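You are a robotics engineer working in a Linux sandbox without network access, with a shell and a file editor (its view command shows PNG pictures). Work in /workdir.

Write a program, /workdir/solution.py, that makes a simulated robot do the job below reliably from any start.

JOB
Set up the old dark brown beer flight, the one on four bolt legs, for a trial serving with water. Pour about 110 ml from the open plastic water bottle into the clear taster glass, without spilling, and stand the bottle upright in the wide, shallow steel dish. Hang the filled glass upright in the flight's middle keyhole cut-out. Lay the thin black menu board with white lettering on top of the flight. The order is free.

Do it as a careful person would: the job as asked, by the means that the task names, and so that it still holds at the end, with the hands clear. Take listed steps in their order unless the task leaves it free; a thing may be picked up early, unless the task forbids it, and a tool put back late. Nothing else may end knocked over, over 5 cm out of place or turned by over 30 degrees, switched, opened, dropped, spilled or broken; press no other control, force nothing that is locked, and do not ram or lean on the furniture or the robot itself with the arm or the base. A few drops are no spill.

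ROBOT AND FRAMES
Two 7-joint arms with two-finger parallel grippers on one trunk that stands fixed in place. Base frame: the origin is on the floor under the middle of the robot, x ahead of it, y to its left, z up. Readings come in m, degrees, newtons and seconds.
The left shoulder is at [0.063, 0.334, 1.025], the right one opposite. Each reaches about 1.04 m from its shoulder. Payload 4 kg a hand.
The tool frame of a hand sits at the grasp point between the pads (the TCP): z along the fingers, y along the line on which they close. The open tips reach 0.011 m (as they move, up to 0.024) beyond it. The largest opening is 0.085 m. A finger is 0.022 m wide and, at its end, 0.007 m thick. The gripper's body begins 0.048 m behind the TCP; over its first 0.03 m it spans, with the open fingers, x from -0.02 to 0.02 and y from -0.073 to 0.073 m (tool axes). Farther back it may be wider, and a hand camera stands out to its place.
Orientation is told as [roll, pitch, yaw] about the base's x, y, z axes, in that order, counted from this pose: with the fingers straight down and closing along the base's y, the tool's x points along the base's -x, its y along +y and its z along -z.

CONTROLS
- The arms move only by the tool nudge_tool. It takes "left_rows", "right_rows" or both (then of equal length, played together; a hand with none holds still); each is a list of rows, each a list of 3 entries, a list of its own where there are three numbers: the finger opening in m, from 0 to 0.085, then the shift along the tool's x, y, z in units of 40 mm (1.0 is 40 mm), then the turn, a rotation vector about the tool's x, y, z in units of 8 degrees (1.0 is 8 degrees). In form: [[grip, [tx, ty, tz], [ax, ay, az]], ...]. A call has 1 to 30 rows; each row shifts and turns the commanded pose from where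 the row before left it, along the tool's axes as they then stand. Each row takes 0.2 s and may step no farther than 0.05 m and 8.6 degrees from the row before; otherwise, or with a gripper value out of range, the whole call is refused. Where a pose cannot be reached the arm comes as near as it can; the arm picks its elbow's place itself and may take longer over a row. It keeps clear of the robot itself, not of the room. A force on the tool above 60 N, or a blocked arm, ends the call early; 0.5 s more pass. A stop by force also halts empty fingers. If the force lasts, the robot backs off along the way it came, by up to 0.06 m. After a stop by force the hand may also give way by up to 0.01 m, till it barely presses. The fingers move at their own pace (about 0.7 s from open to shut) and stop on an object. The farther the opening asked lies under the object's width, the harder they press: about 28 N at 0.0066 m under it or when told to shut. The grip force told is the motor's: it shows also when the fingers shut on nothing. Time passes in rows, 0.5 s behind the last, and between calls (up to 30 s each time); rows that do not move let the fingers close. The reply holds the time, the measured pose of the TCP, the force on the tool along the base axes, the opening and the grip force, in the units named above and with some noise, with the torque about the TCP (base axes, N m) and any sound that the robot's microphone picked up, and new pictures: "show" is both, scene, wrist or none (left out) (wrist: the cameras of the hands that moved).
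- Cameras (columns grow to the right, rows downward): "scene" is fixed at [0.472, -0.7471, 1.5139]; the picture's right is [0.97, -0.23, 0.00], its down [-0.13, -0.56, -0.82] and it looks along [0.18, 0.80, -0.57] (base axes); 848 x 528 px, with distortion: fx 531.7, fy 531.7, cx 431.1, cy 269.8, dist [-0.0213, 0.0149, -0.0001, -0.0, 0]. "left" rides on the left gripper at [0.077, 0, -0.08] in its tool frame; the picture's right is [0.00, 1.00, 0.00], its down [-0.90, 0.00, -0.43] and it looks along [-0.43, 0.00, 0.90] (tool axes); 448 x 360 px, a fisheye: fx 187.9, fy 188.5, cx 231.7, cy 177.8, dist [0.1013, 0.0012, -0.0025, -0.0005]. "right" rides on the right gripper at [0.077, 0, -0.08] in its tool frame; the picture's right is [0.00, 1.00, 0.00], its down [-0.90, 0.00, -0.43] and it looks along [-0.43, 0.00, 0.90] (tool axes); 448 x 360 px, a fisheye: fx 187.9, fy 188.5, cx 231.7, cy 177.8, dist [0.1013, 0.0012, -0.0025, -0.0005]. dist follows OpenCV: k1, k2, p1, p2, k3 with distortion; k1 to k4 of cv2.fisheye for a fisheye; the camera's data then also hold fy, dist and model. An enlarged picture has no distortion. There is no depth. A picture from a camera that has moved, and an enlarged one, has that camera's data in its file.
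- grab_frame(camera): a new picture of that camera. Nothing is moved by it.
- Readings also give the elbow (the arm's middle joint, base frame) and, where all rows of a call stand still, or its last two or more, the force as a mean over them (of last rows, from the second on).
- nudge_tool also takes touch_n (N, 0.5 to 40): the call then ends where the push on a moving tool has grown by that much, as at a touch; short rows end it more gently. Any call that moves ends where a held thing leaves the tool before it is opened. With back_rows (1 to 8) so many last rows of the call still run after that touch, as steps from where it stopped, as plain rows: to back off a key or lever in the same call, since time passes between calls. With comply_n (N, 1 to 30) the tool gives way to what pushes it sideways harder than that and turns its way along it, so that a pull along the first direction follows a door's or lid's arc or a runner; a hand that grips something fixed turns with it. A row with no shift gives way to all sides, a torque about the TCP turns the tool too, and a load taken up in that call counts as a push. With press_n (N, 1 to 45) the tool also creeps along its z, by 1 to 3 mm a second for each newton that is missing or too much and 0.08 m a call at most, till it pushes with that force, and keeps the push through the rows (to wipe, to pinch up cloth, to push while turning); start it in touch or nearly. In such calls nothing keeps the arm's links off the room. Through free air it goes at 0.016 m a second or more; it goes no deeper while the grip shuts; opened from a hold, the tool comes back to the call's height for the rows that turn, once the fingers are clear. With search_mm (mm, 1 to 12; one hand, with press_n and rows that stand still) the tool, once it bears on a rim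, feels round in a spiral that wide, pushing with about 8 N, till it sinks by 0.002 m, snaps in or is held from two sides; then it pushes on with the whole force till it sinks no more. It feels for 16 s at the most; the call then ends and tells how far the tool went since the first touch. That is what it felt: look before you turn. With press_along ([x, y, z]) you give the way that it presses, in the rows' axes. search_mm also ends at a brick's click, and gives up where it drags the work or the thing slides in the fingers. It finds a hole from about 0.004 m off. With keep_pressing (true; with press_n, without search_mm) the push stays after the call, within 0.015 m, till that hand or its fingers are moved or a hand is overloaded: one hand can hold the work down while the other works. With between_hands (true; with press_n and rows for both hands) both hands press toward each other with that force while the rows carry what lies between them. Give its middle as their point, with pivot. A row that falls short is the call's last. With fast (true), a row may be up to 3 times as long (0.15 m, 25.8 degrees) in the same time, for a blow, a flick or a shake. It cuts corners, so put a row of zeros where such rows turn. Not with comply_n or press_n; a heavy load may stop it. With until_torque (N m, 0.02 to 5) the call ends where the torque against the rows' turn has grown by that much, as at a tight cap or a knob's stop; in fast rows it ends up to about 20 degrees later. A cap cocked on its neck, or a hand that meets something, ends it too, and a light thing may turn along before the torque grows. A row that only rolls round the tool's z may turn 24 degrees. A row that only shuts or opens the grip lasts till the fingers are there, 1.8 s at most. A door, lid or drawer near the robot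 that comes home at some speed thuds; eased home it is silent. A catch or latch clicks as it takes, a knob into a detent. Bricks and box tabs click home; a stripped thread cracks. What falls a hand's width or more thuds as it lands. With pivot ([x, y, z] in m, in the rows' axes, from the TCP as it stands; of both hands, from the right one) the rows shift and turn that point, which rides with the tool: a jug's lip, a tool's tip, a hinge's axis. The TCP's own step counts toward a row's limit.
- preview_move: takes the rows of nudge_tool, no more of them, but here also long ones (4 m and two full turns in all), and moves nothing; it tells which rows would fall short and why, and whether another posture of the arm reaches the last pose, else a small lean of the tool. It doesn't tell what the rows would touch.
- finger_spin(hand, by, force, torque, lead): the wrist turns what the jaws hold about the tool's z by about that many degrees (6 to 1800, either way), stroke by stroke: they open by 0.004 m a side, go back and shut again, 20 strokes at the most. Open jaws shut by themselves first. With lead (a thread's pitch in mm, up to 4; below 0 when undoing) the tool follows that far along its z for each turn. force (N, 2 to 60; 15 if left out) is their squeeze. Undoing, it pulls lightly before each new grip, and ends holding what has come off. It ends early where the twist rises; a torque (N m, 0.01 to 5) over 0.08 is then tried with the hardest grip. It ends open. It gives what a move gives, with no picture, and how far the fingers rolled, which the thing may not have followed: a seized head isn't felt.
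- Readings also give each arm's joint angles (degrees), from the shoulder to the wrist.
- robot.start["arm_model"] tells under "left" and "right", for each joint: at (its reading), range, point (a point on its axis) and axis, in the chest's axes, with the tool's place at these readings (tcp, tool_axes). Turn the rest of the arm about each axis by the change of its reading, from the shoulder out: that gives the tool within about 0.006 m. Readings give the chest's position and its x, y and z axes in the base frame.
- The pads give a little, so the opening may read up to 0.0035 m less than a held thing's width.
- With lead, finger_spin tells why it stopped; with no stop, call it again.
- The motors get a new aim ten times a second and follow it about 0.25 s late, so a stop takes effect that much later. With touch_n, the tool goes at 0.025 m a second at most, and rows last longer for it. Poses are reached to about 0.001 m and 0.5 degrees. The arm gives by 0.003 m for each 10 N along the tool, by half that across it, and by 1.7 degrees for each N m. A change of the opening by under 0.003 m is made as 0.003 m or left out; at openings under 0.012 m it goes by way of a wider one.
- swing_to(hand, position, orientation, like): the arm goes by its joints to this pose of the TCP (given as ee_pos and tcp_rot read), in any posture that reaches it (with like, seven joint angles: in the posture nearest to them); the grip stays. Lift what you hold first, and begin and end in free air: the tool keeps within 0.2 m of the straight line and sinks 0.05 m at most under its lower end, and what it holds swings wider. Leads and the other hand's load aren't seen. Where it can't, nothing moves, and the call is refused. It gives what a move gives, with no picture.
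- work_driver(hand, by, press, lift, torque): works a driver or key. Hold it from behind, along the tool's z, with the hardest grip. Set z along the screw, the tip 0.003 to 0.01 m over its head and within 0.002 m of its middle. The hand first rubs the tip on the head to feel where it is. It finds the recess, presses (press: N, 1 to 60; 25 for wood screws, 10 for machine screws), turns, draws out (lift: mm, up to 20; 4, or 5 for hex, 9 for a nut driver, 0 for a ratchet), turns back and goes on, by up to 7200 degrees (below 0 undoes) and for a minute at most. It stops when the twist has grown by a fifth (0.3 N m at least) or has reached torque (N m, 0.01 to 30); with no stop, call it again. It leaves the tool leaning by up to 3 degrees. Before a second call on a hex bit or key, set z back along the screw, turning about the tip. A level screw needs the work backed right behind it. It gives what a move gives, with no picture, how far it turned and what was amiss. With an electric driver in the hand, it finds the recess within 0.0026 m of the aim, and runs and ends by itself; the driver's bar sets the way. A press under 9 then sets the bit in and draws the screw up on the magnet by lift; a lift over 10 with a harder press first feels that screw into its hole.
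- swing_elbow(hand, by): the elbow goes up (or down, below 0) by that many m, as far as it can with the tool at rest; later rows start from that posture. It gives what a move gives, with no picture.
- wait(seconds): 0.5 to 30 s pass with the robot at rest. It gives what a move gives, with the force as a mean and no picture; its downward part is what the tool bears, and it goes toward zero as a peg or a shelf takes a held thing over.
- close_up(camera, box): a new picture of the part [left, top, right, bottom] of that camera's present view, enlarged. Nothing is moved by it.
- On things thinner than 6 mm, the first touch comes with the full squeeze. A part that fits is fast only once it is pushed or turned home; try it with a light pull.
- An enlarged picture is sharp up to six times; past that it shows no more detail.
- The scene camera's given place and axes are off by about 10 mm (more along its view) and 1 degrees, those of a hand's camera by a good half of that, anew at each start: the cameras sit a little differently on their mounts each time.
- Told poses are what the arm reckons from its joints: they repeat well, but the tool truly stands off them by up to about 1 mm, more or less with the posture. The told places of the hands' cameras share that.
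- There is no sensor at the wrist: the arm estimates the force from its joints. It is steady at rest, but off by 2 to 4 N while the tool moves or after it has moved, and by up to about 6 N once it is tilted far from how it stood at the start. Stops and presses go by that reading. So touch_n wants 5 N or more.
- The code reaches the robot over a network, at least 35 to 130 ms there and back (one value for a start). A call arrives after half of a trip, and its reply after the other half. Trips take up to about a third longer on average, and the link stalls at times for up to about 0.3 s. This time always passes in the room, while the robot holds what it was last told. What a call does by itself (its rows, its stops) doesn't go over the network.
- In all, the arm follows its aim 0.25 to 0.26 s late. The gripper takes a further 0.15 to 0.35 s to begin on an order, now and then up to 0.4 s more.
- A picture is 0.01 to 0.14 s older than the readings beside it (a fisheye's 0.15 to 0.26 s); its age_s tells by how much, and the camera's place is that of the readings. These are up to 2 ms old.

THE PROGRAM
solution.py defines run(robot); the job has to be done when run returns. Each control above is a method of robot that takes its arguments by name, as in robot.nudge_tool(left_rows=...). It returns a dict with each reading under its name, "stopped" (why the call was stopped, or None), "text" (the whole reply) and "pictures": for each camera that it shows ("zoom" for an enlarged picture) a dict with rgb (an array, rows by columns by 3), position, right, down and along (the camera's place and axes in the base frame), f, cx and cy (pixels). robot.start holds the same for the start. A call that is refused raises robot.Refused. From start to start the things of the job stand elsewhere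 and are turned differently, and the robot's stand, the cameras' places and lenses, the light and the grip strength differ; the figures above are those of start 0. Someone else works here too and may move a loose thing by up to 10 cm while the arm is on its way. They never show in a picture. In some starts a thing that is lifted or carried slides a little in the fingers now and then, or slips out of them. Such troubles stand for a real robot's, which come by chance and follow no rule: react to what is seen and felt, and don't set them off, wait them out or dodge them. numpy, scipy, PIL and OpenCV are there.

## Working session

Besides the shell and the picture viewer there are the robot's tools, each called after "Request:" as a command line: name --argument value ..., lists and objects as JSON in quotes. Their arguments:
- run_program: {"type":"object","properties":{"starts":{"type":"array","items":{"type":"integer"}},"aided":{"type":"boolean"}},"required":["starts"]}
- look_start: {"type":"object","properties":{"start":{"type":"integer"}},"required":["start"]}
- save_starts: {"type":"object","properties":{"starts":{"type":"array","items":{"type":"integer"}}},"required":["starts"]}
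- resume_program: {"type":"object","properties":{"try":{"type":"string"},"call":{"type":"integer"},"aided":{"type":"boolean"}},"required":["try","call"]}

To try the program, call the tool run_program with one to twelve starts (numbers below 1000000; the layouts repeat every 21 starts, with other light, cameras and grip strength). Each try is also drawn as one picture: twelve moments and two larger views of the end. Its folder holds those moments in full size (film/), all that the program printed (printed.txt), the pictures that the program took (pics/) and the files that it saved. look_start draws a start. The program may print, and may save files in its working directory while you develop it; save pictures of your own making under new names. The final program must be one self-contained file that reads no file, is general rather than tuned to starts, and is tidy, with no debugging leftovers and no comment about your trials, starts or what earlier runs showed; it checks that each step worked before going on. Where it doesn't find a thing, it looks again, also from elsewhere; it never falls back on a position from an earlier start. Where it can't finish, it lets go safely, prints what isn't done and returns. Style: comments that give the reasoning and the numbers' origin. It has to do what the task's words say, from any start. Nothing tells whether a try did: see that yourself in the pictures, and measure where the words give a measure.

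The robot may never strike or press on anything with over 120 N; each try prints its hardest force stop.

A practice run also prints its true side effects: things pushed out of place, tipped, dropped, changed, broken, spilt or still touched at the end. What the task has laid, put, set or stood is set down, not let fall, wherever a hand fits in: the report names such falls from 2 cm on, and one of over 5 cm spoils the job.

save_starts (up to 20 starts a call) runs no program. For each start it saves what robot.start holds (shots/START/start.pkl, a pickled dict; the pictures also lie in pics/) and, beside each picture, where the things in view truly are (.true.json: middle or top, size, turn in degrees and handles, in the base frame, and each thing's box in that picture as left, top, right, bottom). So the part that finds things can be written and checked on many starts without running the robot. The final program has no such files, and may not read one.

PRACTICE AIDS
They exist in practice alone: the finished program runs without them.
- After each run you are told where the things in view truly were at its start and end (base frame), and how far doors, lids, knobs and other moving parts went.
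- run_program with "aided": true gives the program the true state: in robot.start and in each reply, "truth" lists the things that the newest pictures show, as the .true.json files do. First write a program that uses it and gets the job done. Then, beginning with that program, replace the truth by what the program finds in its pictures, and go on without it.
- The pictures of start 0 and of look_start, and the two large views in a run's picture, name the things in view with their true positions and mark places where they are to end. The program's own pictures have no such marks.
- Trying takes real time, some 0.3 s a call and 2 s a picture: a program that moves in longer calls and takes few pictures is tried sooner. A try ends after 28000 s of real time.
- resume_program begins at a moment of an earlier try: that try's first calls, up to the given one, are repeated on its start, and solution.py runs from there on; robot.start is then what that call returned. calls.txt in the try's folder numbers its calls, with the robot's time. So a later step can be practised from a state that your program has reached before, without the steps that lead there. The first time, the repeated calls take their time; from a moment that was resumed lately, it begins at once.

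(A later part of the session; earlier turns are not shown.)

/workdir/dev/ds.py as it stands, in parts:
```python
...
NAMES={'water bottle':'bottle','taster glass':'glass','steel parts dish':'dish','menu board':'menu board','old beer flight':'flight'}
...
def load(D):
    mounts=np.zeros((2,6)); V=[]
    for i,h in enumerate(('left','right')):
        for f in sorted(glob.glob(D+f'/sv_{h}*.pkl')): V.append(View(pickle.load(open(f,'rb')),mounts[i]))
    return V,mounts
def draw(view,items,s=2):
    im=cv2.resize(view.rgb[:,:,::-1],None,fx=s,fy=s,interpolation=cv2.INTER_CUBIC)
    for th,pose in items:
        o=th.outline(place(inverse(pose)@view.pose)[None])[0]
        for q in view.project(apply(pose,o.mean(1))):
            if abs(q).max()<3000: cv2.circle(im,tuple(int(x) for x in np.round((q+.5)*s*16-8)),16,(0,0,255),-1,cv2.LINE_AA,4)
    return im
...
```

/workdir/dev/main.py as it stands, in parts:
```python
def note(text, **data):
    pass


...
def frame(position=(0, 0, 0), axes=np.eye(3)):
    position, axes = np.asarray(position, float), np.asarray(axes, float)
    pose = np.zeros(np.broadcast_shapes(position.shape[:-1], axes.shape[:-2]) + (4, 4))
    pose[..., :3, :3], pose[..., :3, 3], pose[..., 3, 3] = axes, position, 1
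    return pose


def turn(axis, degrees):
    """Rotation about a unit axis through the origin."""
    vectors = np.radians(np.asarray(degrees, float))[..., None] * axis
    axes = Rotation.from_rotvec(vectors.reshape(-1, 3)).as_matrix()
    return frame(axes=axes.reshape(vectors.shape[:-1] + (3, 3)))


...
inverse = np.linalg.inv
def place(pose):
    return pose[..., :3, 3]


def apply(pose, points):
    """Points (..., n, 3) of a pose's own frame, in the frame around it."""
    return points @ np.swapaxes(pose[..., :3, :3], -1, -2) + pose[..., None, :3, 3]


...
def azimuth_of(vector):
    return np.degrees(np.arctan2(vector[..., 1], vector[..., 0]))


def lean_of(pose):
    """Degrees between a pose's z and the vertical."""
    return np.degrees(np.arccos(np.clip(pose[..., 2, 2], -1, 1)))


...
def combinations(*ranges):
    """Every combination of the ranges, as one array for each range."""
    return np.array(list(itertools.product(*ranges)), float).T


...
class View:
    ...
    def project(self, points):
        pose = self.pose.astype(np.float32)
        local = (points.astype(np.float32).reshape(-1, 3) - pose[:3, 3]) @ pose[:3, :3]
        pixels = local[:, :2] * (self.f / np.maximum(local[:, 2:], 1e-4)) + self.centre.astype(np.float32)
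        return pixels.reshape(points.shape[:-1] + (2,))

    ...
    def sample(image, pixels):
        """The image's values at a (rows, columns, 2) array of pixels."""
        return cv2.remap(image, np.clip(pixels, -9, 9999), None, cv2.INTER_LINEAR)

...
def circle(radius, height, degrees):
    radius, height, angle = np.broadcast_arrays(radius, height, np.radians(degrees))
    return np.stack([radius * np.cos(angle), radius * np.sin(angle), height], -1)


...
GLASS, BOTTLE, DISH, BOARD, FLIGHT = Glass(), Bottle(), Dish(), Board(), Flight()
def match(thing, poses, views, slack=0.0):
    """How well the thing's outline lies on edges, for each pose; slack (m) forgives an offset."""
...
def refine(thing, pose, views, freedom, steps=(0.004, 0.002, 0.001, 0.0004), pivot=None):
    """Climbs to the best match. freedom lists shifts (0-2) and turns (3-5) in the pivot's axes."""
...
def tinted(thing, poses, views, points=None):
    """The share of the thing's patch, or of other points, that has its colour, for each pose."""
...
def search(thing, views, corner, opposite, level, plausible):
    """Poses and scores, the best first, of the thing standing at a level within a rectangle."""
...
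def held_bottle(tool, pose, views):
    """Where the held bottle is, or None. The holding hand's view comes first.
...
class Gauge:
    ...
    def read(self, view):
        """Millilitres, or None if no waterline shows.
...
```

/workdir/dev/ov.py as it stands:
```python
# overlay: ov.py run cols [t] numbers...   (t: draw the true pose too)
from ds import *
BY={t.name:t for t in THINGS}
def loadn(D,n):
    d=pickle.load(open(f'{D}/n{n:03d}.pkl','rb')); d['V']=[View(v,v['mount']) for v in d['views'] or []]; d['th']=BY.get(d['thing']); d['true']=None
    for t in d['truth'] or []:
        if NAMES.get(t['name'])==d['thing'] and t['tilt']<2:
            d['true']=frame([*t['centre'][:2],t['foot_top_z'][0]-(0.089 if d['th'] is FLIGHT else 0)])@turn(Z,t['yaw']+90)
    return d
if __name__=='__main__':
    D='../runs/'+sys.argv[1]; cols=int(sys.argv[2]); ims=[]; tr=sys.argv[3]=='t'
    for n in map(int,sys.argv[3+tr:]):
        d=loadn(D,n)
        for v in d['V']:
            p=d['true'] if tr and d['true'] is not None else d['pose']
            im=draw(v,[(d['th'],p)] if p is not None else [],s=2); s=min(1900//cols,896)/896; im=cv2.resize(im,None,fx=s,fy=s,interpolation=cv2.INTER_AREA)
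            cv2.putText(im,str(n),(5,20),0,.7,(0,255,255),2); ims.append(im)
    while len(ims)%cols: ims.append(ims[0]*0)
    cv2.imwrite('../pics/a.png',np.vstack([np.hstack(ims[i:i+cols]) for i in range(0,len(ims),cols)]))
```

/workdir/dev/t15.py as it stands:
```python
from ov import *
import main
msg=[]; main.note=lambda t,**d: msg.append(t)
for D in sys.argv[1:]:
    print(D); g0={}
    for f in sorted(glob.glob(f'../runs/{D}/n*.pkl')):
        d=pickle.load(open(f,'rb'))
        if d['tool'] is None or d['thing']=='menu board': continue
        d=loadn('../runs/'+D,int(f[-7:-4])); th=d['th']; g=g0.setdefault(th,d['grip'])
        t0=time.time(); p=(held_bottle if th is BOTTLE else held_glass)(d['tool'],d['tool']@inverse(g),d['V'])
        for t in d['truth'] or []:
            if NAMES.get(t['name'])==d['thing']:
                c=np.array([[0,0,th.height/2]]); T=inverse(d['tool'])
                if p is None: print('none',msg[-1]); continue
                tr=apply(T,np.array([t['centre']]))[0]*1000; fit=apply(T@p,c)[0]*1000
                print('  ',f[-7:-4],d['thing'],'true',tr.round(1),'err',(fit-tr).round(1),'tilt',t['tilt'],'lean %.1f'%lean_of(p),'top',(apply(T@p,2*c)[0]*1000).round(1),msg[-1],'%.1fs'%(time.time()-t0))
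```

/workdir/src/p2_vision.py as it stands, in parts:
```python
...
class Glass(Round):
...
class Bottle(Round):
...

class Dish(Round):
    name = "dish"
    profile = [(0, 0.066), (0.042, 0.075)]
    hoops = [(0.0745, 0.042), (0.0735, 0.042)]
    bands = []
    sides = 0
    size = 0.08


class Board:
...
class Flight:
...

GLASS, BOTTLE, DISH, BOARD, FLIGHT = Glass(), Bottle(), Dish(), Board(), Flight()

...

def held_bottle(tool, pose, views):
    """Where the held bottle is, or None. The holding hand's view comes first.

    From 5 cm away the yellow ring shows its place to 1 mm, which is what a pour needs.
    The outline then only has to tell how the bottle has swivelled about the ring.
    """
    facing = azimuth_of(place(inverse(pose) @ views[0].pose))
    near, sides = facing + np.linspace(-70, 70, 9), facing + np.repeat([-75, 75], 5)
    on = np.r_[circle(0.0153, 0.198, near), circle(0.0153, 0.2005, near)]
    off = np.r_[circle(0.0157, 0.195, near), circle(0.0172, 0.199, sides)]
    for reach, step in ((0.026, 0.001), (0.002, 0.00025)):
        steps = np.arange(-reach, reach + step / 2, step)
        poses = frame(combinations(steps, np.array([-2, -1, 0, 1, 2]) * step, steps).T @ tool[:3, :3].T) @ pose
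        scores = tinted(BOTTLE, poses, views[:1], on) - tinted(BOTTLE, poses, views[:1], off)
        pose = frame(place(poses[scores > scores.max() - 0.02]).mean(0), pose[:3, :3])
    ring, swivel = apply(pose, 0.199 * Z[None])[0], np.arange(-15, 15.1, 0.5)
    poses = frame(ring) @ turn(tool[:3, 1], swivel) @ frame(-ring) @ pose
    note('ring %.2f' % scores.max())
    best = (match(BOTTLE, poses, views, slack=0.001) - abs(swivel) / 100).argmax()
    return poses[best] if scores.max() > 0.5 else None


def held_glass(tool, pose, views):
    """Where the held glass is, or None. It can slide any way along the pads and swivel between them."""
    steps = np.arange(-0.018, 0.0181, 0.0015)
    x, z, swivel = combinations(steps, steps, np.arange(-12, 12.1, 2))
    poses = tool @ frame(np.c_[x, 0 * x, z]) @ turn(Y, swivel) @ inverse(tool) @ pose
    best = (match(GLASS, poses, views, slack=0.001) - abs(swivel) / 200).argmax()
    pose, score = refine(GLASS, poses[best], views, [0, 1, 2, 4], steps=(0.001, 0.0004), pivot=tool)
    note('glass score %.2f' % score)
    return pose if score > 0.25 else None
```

View /workdir/pics/a.png

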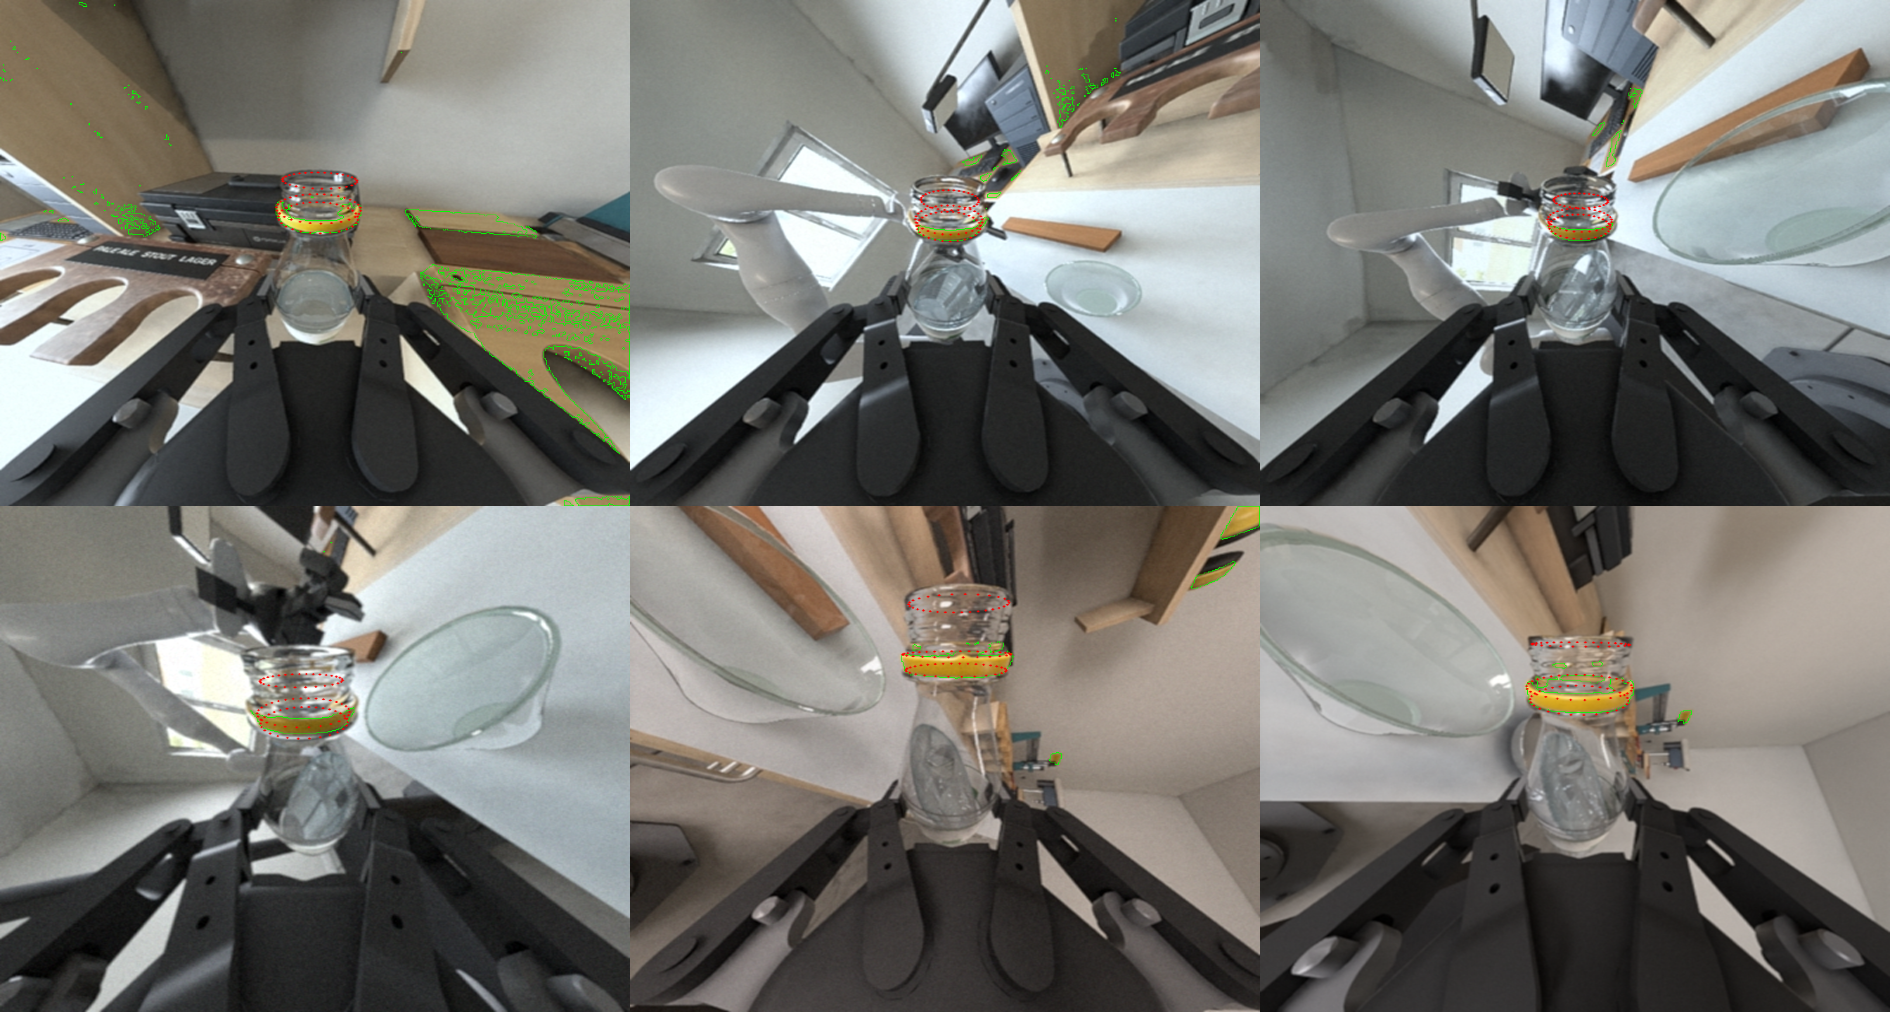

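```bash
cd /workdir/dev; cat > t16.py <<'E'
from ov import *
items=[('016_start1',16),('016_start1',20),('016_start1',22),('017_start4',18),('016_start2',22),('017_start17',18),('017_start9',53),('016_start3',16)]
ims=[]
for D,n in items:
    d=loadn('../runs/'+D,n); v=d['V'][0]
    g=d['grip']; p=held_bottle(d['tool'],d['tool']@inverse(g),d['V'])
    c=v.project(apply(p,np.array([[0,0,.202]])))[0].astype(int)
    crop=v.rgb[c[1]-55:c[1]+55,c[0]-55:c[0]+55,::-1]
    L=v.log[c[1]-55:c[1]+55,c[0]-55:c[0]+55]; y=np.clip(((L[...,0]+L[...,1])/2-L[...,2])*255,0,255).astype(np.uint8)
    ims.append(np.vstack([cv2.resize(a,(470,470),interpolation=cv2.INTER_CUBIC) for a in (crop,np.dstack([y]*3))]))
cv2.imwrite('../pics/a.png',cv2.resize(np.vstack([np.hstack(ims[:4]),np.hstack(ims[4:])]),None,fx=.75,fy=.75,interpolation=cv2.INTER_AREA))
E
python3 t16.py
```

```text
(no output)
```

View /workdir/pics/a.png

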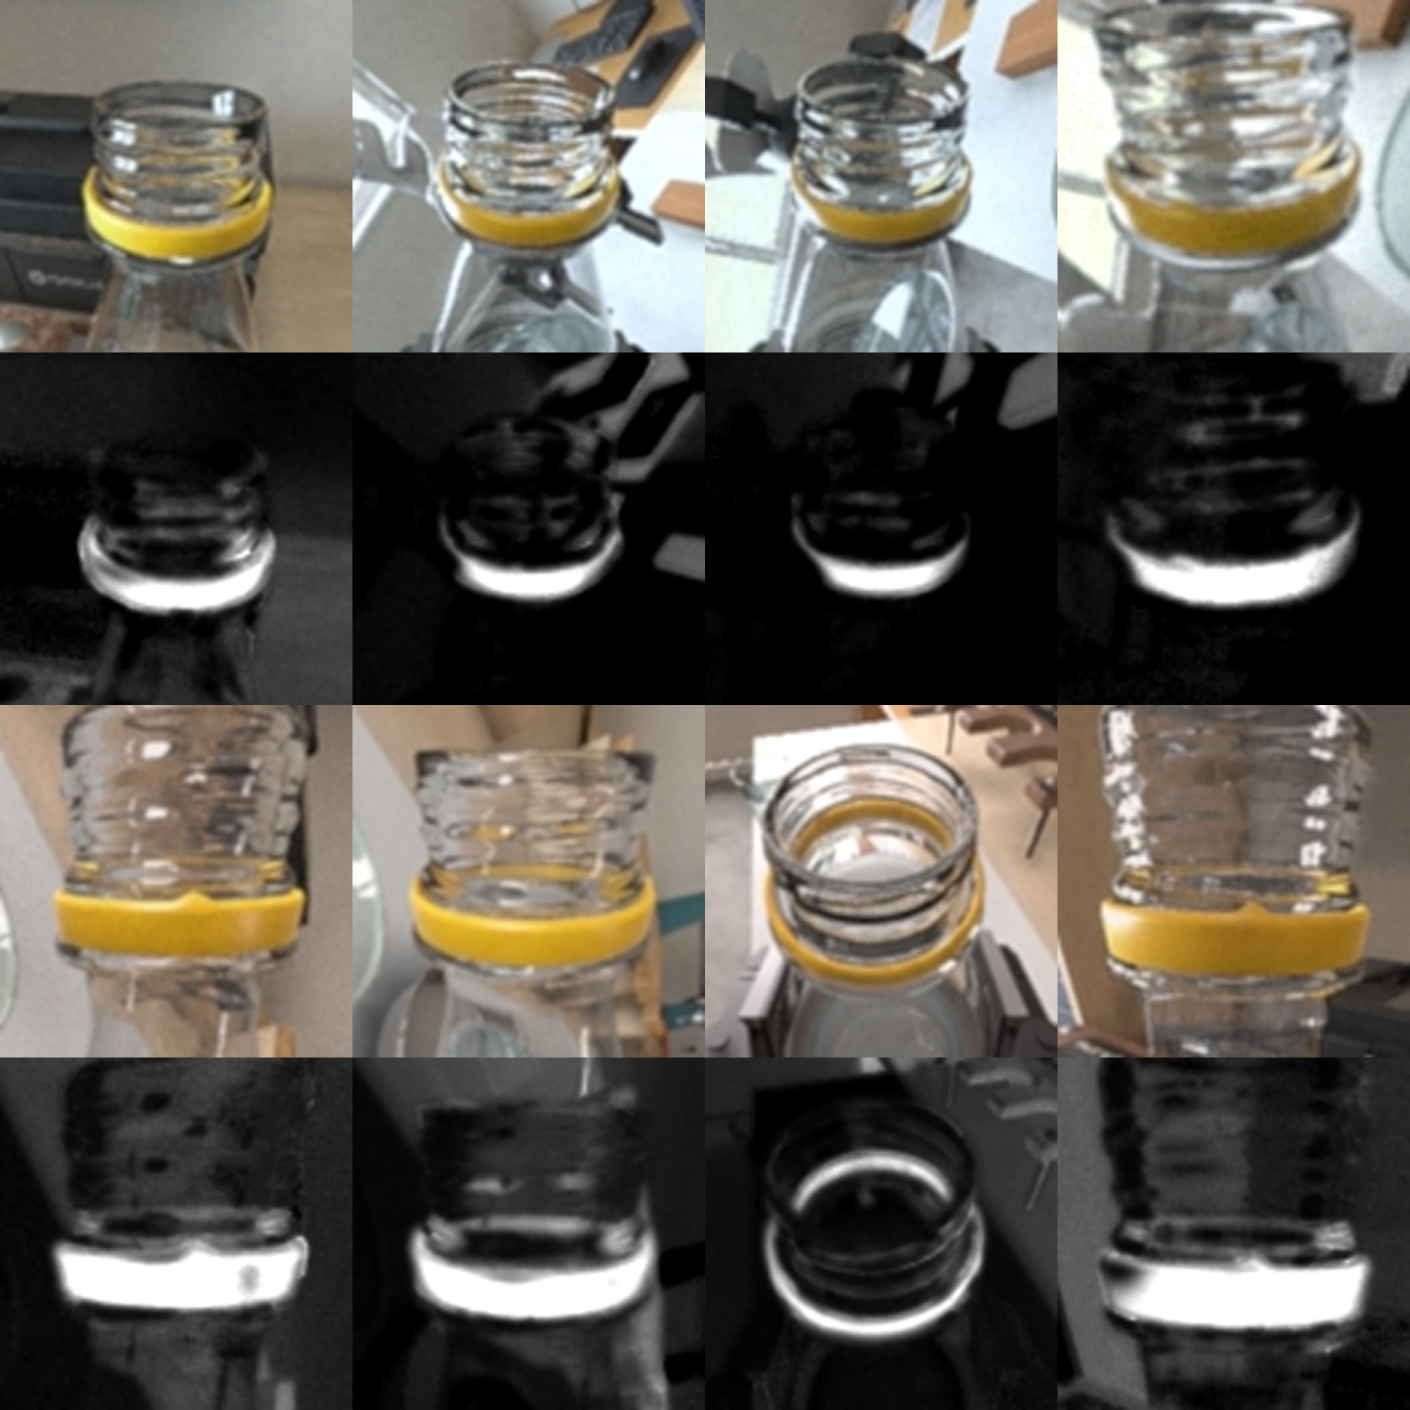

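```bash
cd /workdir/dev; cat > t17.py <<'E'
from ov import *
import main
RUNS='016_start1 016_start2 016_start3 017_start7 017_start9 017_start17 017_start4'.split()
data=[]
for D in RUNS:
    g0=None
    for f in sorted(glob.glob(f'../runs/{D}/n*.pkl')):
        d=pickle.load(open(f,'rb'))
        if d['tool'] is None or d['thing']!='bottle': continue
        d=loadn('../runs/'+D,int(f[-7:-4])); g0=d['grip'] if g0 is None else g0
        t=[t for t in d['truth'] or [] if NAMES.get(t['name'])=='bottle']
        if t: data.append((D[4:]+' '+f[-7:-4],d['tool'],d['tool']@inverse(g0),d['V'],t[0]))
class Neck(Round):
    profile=[(0,0.0157),(0.0047,0.0157),(0.0055,0.0135),(0.016,0.0128)]
    hoops=[(0.0123,0.0155)]
    bands=[(0.0155,0.0),(0.0155,0.0045)]
    sides=6; size=0.03
NECK=Neck(); UP=frame(0.197*Z)
def hb(tool,pose,views,w=1.0,nv=1):
    facing = azimuth_of(place(inverse(pose) @ views[0].pose))
    near, sides = facing + np.linspace(-70, 70, 9), facing + np.repeat([-75, 75], 5)
    on = np.r_[circle(0.0153, 0.198, near), circle(0.0153, 0.2005, near)]
    off = np.r_[circle(0.0157, 0.195, near), circle(0.0172, 0.199, sides)]
    steps=np.arange(-.026,.0261,.001)
    poses = frame(combinations(steps, np.arange(-2,3)*.001, steps).T @ tool[:3, :3].T) @ pose
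    scores = tinted(BOTTLE, poses, views[:1], on) - tinted(BOTTLE, poses, views[:1], off)
    poses=poses[scores>0.6*scores.max()]; 
    s=match(NECK,poses@UP,views[:nv],slack=0.0005)+w*scores[scores>0.6*scores.max()]
    neck,sc=refine(NECK,poses[s.argmax()]@UP,views[:nv],[0,1,2],steps=(0.0004,))
    pose=neck@inverse(UP)
    ring, swivel = place(neck), np.arange(-15, 15.1, 0.5)
    poses = frame(ring) @ turn(tool[:3, 1], swivel) @ frame(-ring) @ pose
    best = (match(BOTTLE, poses, views, slack=0.001) - abs(swivel) / 100).argmax()
    return poses[best],sc
if __name__=='__main__':
  for kw in (dict(w=0),dict(w=.5),dict(w=1),dict(w=0.5,nv=2)):
    E=[]
    for name,tool,pose,V,t in data:
        p,sc=hb(tool,pose,V,**kw); T=inverse(tool); c=np.array([[0,0,BOTTLE.height/2]])
        e=(apply(T@p,c)[0]-apply(T,np.array([t['centre']]))[0])*1000; E.append(e)
        if kw==dict(w=.5): print(name,e.round(1),'tilt',t['tilt'],'lean %.1f'%lean_of(p),'top',(apply(T@p,2*c)[0]*1000).round(1),'%.2f'%sc)
    E=np.array(E); print(kw,E.mean(0),E.std(0),abs(E).max(0))
E
python3 t17.py
```

```text
{'w': 0} [0.7363 0.4385 1.3565] [1.3913 1.0149 2.5361] [3.1406 2.4502 8.7583]
start1 016 [ 1.1  0.9 -0.5] tilt 0 lean 0.2 top [ 87.    0.3 -31.4] 0.98
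start1 018 [ 2.6 -0.   2. ] tilt 2 lean 3.8 top [ 83.7  -0.5 -31.7] 0.62
start1 020 [-1.   0.8  0.6] tilt 45 lean 45.2 top [ 82.3  -0.1 -27.6] 0.52
start1 022 [ 1.9  0.3 -1.4] tilt 70 lean 70.2 top [ 84.7  -0.6 -31.9] 0.66
start1 060 [-0.2  0.   1.6] tilt 3 lean 1.9 top [ 79.8  -0.8 -34.6] 0.75
start1 061 [-0.6 -0.4  0.8] tilt 0 lean 0.6 top [ 79.8  -1.2 -35.6] 0.71
start2 016 [ 1.8 -0.9  1.1] tilt 1 lean 0.1 top [104.2   0.6 -35.7] 0.59
start2 018 [ 2.3 -0.5  0.7] tilt 1 lean 0.1 top [103.9   0.7 -35.8] 0.51
start2 020 [ 1.7 -2.1  0.3] tilt 45 lean 45.5 top [103.9  -0.8 -33.8] 0.47
start2 022 [ 2.6 -0.4 -0.2] tilt 70 lean 69.5 top [103.2   0.4 -36.7] 0.56
start2 058 [ 2.3  0.9 -0.9] tilt 1 lean 1.1 top [104.3   1.  -35.4] 0.52
start2 059 [ 1.9 -0.4  0.7] tilt 0 lean 0.8 top [104.6   1.  -32.5] 0.46
start3 016 [3.2 3.1 1.6] tilt 1 lean 1.0 top [102.1   2.9 -35.9] 0.50
start3 018 [ 0.5  1.7 -0.7] tilt 0 lean 0.1 top [102.2   1.8 -35.8] 0.49
start3 020 [ 1.   1.3 -0.3] tilt 45 lean 45.3 top [102.5   1.7 -33. ] 0.55
start3 022 [0.6 1.8 0.8] tilt 70 lean 70.4 top [101.5   2.6 -33.9] 0.64
start3 055 [1.1 2.3 0.8] tilt 0 lean 0.2 top [102.8   2.2 -34.1] 0.47
start3 056 [1.7 2.4 3.9] tilt 0 lean 1.1 top [103.5   2.3 -28.9] 0.56
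start7 014 [1.1 1.  1.7] tilt 1 lean 2.5 top [ 83.8   0.8 -33.6] 0.62
start7 016 [-0.7  0.  -2.1] tilt 45 lean 45.4 top [ 83.8  -0.  -32.6] 0.61
start7 018 [-0.1  0.3 -2.9] tilt 70 lean 70.2 top [ 84.    0.3 -33.2] 0.78
start7 052 [-0.1  0.4 -1.3] tilt 3 lean 3.2 top [ 81.1   0.  -34. ] 0.73
start7 053 [-4.2  0.6  0.9] tilt 0 lean 2.0 top [ 78.8   0.9 -28.4] 0.76
start9 014 [ 2.8 -1.   1. ] tilt 0 lean 1.1 top [ 85.5  -1.5 -36.2] 0.73
start9 016 [ 1.8 -0.9 -0. ] tilt 45 lean 44.9 top [ 83.9  -1.  -35.3] 0.78
start9 018 [ 0.2 -0.8  0.9] tilt 70 lean 69.8 top [ 83.2  -0.8 -34.8] 0.67
start9 053 [ 1.7 -0.7 -0.8] tilt 3 lean 2.3 top [ 73.7  -1.1 -39. ] 0.94
start9 054 [ 1.6 -1.2 -1.5] tilt 1 lean 0.4 top [ 73.4  -1.2 -38.6] 0.96
start17 014 [ 0.8 -1.   4.2] tilt 0 lean 1.5 top [ 84.8  -0.6 -28.5] 0.55
start17 016 [-0.2 -0.7  3.4] tilt 45 lean 44.7 top [ 85.   -0.3 -28.4] 0.75
start17 018 [0.9 0.7 5.2] tilt 70 lean 69.3 top [ 85.1   0.6 -28.3] 0.79
start17 052 [-0.7  0.6  0.9] tilt 3 lean 2.9 top [ 84.5   0.8 -30.1] 0.78
start17 053 [-0.6  0.5  0.4] tilt 1 lean 0.5 top [ 84.    0.9 -30.6] 0.90
start4 014 [-0.4  1.7  7.2] tilt 2 lean 3.5 top [ 80.2   1.6 -26. ] 0.50
start4 016 [-2.   0.3  3.5] tilt 42 lean 42.0 top [ 81.    0.6 -24.5] 0.54
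start4 018 [-1.3  0.9  3.5] tilt 67 lean 67.4 top [ 81.4   0.4 -23.5] 0.62
start4 051 [-1.9  2.3  0.9] tilt 0 lean 1.3 top [ 80.8   1.4 -26.4] 0.61
start4 052 [-2.5  1.3  0.9] tilt 0 lean 1.6 top [ 80.6   1.3 -27.2] 0.59
{'w': 0.5} [0.5472 0.4049 0.9657] [1.606  1.1482 2.0204] [4.1568 3.057  7.2213]
{'w': 1} [0.0258 0.4518 1.8473] [2.4806 1.1515 3.1647] [ 8.431   3.057  13.5396]
{'w': 0.5, 'nv': 2} [0.5879 0.2345 0.7047] [1.3193 1.103  1.8872] [3.1961 3.2054 7.2213]
```

```bash
cd /workdir; python3 - <<'E'
import re
p='src/p2_vision.py'; s=open(p).read()
s=s.replace('''class Dish(Round):''','''class Neck(Round):
    """The bottle's top, from the yellow ring up."""

    on_bottle = frame(0.197 * Z)
    profile = [(0, 0.0157), (0.0047, 0.0157), (0.0055, 0.0135), (0.016, 0.0128)]
    hoops = [(0.0123, 0.0155)]
    bands = [(0.0155, 0), (0.0155, 0.0045)]
    size = 0.03


class Dish(Round):''')
s=s.replace("GLASS, BOTTLE, DISH, BOARD, FLIGHT = Glass(), Bottle(), Dish(), Board(), Flight()","GLASS, BOTTLE, NECK, DISH, BOARD, FLIGHT = Glass(), Bottle(), Neck(), Dish(), Board(), Flight()")
a=s.index("def held_bottle"); b=s.index("def held_glass")
s=s[:a]+'''def held_bottle(tool, pose, views):
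    """Where the held bottle is, or None. The holding hand's view comes first.

    That camera is 5 cm from the neck. The yellow ring shows the neck's direction and its
    edges the range, to about 2 mm, which is what a pour needs. The bottle's outline then
    only has to tell how it has swivelled.
    """
    facing = azimuth_of(place(inverse(pose) @ views[0].pose))
    near, sides = facing + np.linspace(-70, 70, 9), facing + np.repeat([-75, 75], 5)
    on_ring = np.r_[circle(0.0153, 0.198, near), circle(0.0153, 0.2005, near)]
    off_ring = np.r_[circle(0.0157, 0.195, near), circle(0.0172, 0.199, sides)]
    along, across = np.arange(-0.026, 0.0261, 0.001), np.arange(-0.002, 0.0021, 0.001)
    poses = frame(combinations(along, across, along).T @ tool[:3, :3].T) @ pose
    yellow = tinted(BOTTLE, poses, views[:1], on_ring) - tinted(BOTTLE, poses, views[:1], off_ring)
    if yellow.max() < 0.5:
        return None
    likely = yellow > 0.6 * yellow.max()
    necks = poses[likely] @ NECK.on_bottle
    neck = necks[(match(NECK, necks, views, slack=0.0005) + 0.5 * yellow[likely]).argmax()]
    neck, score = refine(NECK, neck, views, [0, 1, 2], steps=(0.0004,))
    note('ring %.2f neck %.2f' % (yellow.max(), score))
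    swivel = np.arange(-15, 15.1, 0.5)
    poses = frame(place(neck)) @ turn(tool[:3, 1], swivel) @ frame(axes=neck[:3, :3]) @ inverse(NECK.on_bottle)
    return poses[(match(BOTTLE, poses, views, slack=0.001) - abs(swivel) / 100).argmax()]


'''+s[b:]
open(p,'w').write(s)
E
cd dev; python3 t15.py 016_start1 017_start4 2>&1 | cut -c1-190
```

```text
016_start1
   016 bottle true [-14.2  -0.6   5.5] err [ 1.1  0.9 -0.5] tilt 0 lean 0.2 top [ 87.    0.3 -31.4] ring 0.98 neck 0.98 0.1s
   018 bottle true [-16.2  -0.4   9.6] err [ 2.6 -0.   2. ] tilt 2 lean 3.8 top [ 83.7  -0.5 -31.7] ring 0.90 neck 0.62 0.1s
   020 bottle true [-16.4  -0.9   9.1] err [-1.   0.8  0.6] tilt 45 lean 45.2 top [ 82.3  -0.1 -27.6] ring 0.93 neck 0.50 0.1s
   022 bottle true [-16.   -0.9   9.5] err [ 1.   0.3 -1.5] tilt 70 lean 70.2 top [ 83.8  -0.7 -31.9] ring 0.94 neck 0.73 0.1s
   060 bottle true [-16.5  -0.8   8.8] err [1.1 0.6 1.1] tilt 3 lean 3.4 top [ 80.   -0.2 -37.7] ring 1.00 neck 0.69 0.1s
   061 bottle true [-15.7  -0.9   9.5] err [ 1.2 -0.  -0.7] tilt 0 lean 0.1 top [ 81.2  -0.9 -37.9] ring 0.85 neck 0.77 0.1s
017_start4
   014 bottle true [-17.1  -0.1   9.2] err [-0.4  1.7  7.2] tilt 2 lean 3.5 top [ 80.2   1.6 -26. ] ring 0.96 neck 0.50 0.1s
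   016 bottle true [-16.8   0.2   9.3] err [-2.   0.3  3.5] tilt 42 lean 42.0 top [ 81.    0.6 -24.5] ring 0.99 neck 0.59 0.1s
   018 bottle true [-17.4  -0.5   9.4] err [-1.3  0.5  3.6] tilt 67 lean 67.4 top [ 81.4  -0.  -23.5] ring 1.00 neck 0.45 0.1s
   051 bottle true [-17.   -0.9  10. ] err [-0.9  0.9 -1. ] tilt 0 lean 0.4 top [ 80.8  -0.  -30.9] ring 0.92 neck 0.52 0.1s
   052 bottle true [-16.7   0.    9.3] err [-0.9  0.3 -0.5] tilt 0 lean 0.4 top [ 80.7   0.4 -32. ] ring 0.99 neck 0.58 0.1s
```

```bash
cd /workdir/dev; cat > t18.py <<'E'
# flight detection on every recorded flight view: tint share and score at the true pose, and the result of a wide search
from ov import *
for D in sys.argv[1:]:
    print(D)
    for f in sorted(glob.glob(f'../runs/{D}/n*.pkl')):
        d=pickle.load(open(f,'rb'))
        if d['thing']!='flight' or not d['views']: continue
        d=loadn('../runs/'+D,int(f[-7:-4])); T=d['true']
        if T is None: continue
        if abs(azimuth_of(T[:3,0]))>90: T=T@turn(Z,180)
        V=d['V']; t0=time.time()
        c=place(T)[:2]; F=search(FLIGHT,V,c-.13,c+.13,d['bench'],lambda p:True)
        print('  ',f[-7:-4],len(V),'tint %.2f'%tinted(FLIGHT,T[None],V)[0],'true %.2f'%match(FLIGHT,T[None],V)[0],' '.join('%.0fmm:%.2f'%(gap(p,T)[0]*1000,s) for p,s in F[:4]),'%.1fs'%(time.time()-t0))
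E
python3 t18.py 016_start1 016_start2 016_start3 017_start7 017_start9 017_start17 017_start4
```

```text
016_start1
   001 10 tint 0.76 true 0.69 1mm:0.73 2mm:0.73 87mm:0.42 87mm:0.42 6.7s
   009 1 tint 0.79 true 0.50 2mm:0.73 3mm:0.73 2mm:0.73 86mm:0.48 0.3s
016_start2
   001 10 tint 0.75 true 0.62 1mm:0.66 1mm:0.66 88mm:0.37 88mm:0.37 7.2s
   009 1 tint 0.77 true 0.46 2mm:0.71 2mm:0.71 89mm:0.38 82mm:0.33 0.5s
   064 1 tint 0.67 true 0.51 2mm:0.65 2mm:0.65 89mm:0.45 91mm:0.36 0.5s
016_start3
   001 10 tint 0.80 true 0.75 2mm:0.82 2mm:0.82 88mm:0.46 88mm:0.45 7.9s
   009 1 tint 0.80 true 0.65 2mm:0.71 2mm:0.71 89mm:0.49 83mm:0.38 0.4s
   061 1 tint 0.75 true 0.61 2mm:0.76 2mm:0.76 85mm:0.51 85mm:0.51 0.4s
017_start7
   001 10 tint 0.79 true 0.78 1mm:0.82 1mm:0.82 87mm:0.46 88mm:0.44 8.0s
   008 1 tint 0.81 true 0.55 2mm:0.79 2mm:0.78 89mm:0.50 84mm:0.35 0.4s
   057 1 tint 0.50 true 0.42 3mm:0.70 3mm:0.70 90mm:0.49 13mm:0.40 0.3s
017_start9
   001 10 tint 0.84 true 0.76 1mm:0.84 1mm:0.84 88mm:0.48 89mm:0.48 8.3s
   008 1 tint 0.75 true 0.66 1mm:0.79 2mm:0.79 88mm:0.49 88mm:0.49 0.3s
   058 1 tint 0.50 true 0.61 2mm:0.68 2mm:0.67 87mm:0.46 87mm:0.46 0.3s
   059 1 tint 0.50 true 0.68 2mm:0.78 2mm:0.78 87mm:0.50 18mm:0.44 0.3s
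   060 1 tint 0.30 true 0.49 2mm:0.64 89mm:0.40 20mm:0.33 24mm:0.33 0.2s
017_start17
   001 10 tint 0.78 true 0.75 1mm:0.75 1mm:0.75 88mm:0.48 88mm:0.48 5.5s
   008 1 tint 0.84 true 0.62 1mm:0.63 1mm:0.63 88mm:0.46 99mm:0.36 0.4s
   057 1 tint 0.25 true 0.49 3mm:0.70 2mm:0.70 89mm:0.43 90mm:0.41 0.2s
   058 1 tint 0.33 true 0.71 2mm:0.74 1mm:0.74 89mm:0.50 15mm:0.34 0.2s
   059 1 tint 0.33 true 0.42 3mm:0.59 3mm:0.59 90mm:0.45 5mm:0.34 0.1s
017_start4
   001 10 tint 0.70 true 0.75 0mm:0.75 1mm:0.75 1mm:0.75 88mm:0.43 6.0s
   008 1 tint 0.71 true 0.49 1mm:0.55 87mm:0.33 15mm:0.31 27mm:0.31 0.4s
   056 1 tint 0.17 true 0.58 88mm:0.18 74mm:0.17 116mm:0.17 58mm:0.15 0.2s
   057 1 tint 0.10 true 0.54 1mm:0.56 75mm:0.21 54mm:0.18 90mm:0.16 0.2s
   058 2 tint 0.32 true 0.47 1mm:0.48 1mm:0.48 89mm:0.33 27mm:0.25 0.3s
   059 3 tint 0.32 true 0.47 1mm:0.48 1mm:0.48 1mm:0.48 89mm:0.32 0.5s
   060 4 tint 0.30 true 0.46 0mm:0.47 0mm:0.47 89mm:0.32 12mm:0.29 0.6s
   061 2 tint 0.31 true 0.46 1mm:0.48 89mm:0.31 85mm:0.24 28mm:0.19 0.3s
   062 3 tint 0.32 true 0.46 0mm:0.47 104mm:0.25 85mm:0.24 76mm:0.19 0.4s
   063 4 tint 0.32 true 0.46 1mm:0.47 103mm:0.25 85mm:0.24 13mm:0.22 0.6s
   064 2 tint 0.36 true 0.60 1mm:0.62 1mm:0.62 1mm:0.62 87mm:0.48 0.4s
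   065 1 tint 0.17 true 0.38 116mm:0.19 58mm:0.18 80mm:0.18 91mm:0.16 0.2s
   066 1 tint 0.17 true 0.41 55mm:0.20 105mm:0.19 61mm:0.17 88mm:0.16 0.2s
   067 2 tint 0.05 true 0.44 50mm:0.18 106mm:0.17 129mm:0.16 82mm:0.14 0.3s
   068 3 tint 0.09 true 0.40 59mm:0.14 142mm:0.13 100mm:0.12 125mm:0.12 0.5s
   069 4 tint 0.09 true 0.41 59mm:0.14 100mm:0.12 125mm:0.11 80mm:0.09 0.6s
   070 2 tint 0.12 true 0.42 85mm:0.11 105mm:0.11 136mm:0.10 123mm:0.08 0.3s
   071 3 tint 0.11 true 0.42 102mm:0.13 76mm:0.11 122mm:0.10 134mm:0.09 0.5s
   072 4 tint 0.11 true 0.42 101mm:0.13 76mm:0.11 135mm:0.09 123mm:0.07 0.5s
   073 2 tint 0.17 true 0.36 109mm:0.16 55mm:0.16 84mm:0.15 135mm:0.14 0.3s
   074 3 tint 0.17 true 0.36 84mm:0.15 121mm:0.15 60mm:0.15 72mm:0.13 0.4s
   075 4 tint 0.16 true 0.36 84mm:0.15 121mm:0.15 60mm:0.15 72mm:0.13 0.5s
   076 2 tint 0.17 true 0.35 38mm:0.22 84mm:0.16 121mm:0.16 99mm:0.14 0.3s
   077 3 tint 0.17 true 0.35 84mm:0.16 58mm:0.15 71mm:0.15 110mm:0.14 0.4s
   078 4 tint 0.17 true 0.35 84mm:0.16 58mm:0.14 71mm:0.14 55mm:0.14 0.6s
   079 2 tint 0.17 true 0.35 55mm:0.19 114mm:0.18 60mm:0.16 91mm:0.15 0.3s
   080 3 tint 0.17 true 0.35 114mm:0.19 55mm:0.18 91mm:0.16 60mm:0.15 0.5s
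   081 4 tint 0.17 true 0.35 114mm:0.19 91mm:0.16 60mm:0.15 72mm:0.15 0.6s
   082 2 tint 0.08 true 0.46  0.2s
   083 3 tint 0.10 true 0.41 70mm:0.16 0.3s
   084 4 tint 0.09 true 0.42 93mm:0.18 76mm:0.07 0.4s
   085 2 tint 0.08 true 0.44 48mm:0.23 114mm:0.14 93mm:0.13 110mm:0.12 0.3s
   086 3 tint 0.11 true 0.40 59mm:0.14 59mm:0.14 104mm:0.11 142mm:0.10 0.4s
   087 4 tint 0.10 true 0.41 59mm:0.14 100mm:0.12 137mm:0.10 80mm:0.10 0.5s
   088 2 tint 0.14 true 0.42 103mm:0.15 133mm:0.15 82mm:0.13 145mm:0.10 0.3s
   089 3 tint 0.12 true 0.43 103mm:0.15 82mm:0.11 144mm:0.10 124mm:0.07 0.4s
   090 4 tint 0.13 true 0.43 81mm:0.11 106mm:0.09 124mm:0.07 0.5s
```

```bash
cd /workdir/dev; cat > t19.py <<'E'
from ov import *
items=[('017_start4',56),('017_start4',57),('017_start4',65),('017_start4',70),('017_start17',57),('017_start9',60)]
ims=[]
for D,n in items:
    d=loadn('../runs/'+D,n); v=d['V'][-1]; T=d['true']
    if abs(azimuth_of(T[:3,0]))>90: T=T@turn(Z,180)
    im=draw(v,[(FLIGHT,T)])
    px=v.project(apply(T,FLIGHT.patch)); hsv=cv2.cvtColor(cv2.GaussianBlur(v.rgb.astype(np.float32)/255,(0,0),.6),cv2.COLOR_RGB2HSV)
    print(D,n,' '.join('%.0f/%.2f/%.2f'%tuple(x) for x in v.sample(hsv,px[None])[0]))
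    for q in px: cv2.circle(im,tuple(int(x) for x in q*2),5,(0,255,0),1)
    ims.append(cv2.resize(im,(630,630),interpolation=cv2.INTER_AREA))
cv2.imwrite('../pics/a.png',np.vstack([np.hstack(ims[:3]),np.hstack(ims[3:])]))
E
python3 t19.py
```

```text
017_start4 56 171/0.02/0.52 20/0.11/0.52 17/0.07/0.64 40/0.12/0.11 20/0.24/0.38 21/0.14/0.50 124/0.06/0.39 35/0.11/0.08 23/0.25/0.43 21/0.20/0.47 31/0.22/0.44 200/0.05/0.10
017_start4 57 93/0.03/0.43 28/0.12/0.47 22/0.08/0.58 38/0.06/0.26 26/0.25/0.36 16/0.15/0.45 143/0.05/0.34 67/0.08/0.10 18/0.24/0.37 19/0.19/0.42 28/0.18/0.41 42/0.13/0.10
017_start4 65 92/0.04/0.48 33/0.14/0.23 167/0.04/0.38 154/0.09/0.58 20/0.22/0.36 36/0.20/0.10 175/0.09/0.46 44/0.07/0.65 21/0.23/0.44 94/0.05/0.45 178/0.09/0.45 36/0.10/0.56
017_start4 70 52/0.02/0.54 23/0.07/0.52 54/0.04/0.12 167/0.02/0.17 18/0.21/0.40 118/0.07/0.42 260/0.04/0.15 70/0.06/0.20 21/0.23/0.41 48/0.12/0.36 83/0.03/0.23 42/0.10/0.57
017_start17 57 22/0.09/0.59 20/0.18/0.54 14/0.12/0.65 28/0.05/0.61 18/0.31/0.43 18/0.19/0.50 51/0.09/0.38 27/0.23/0.12 21/0.32/0.46 19/0.24/0.49 34/0.18/0.40 23/0.21/0.11
017_start9 60 30/0.08/0.74 18/0.23/0.55 16/0.20/0.66 26/0.20/0.14 19/0.37/0.44 43/0.07/0.55 19/0.13/0.33 21/0.16/0.16 19/0.36/0.43 34/0.22/0.44 24/0.25/0.14 23/0.21/0.09
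```

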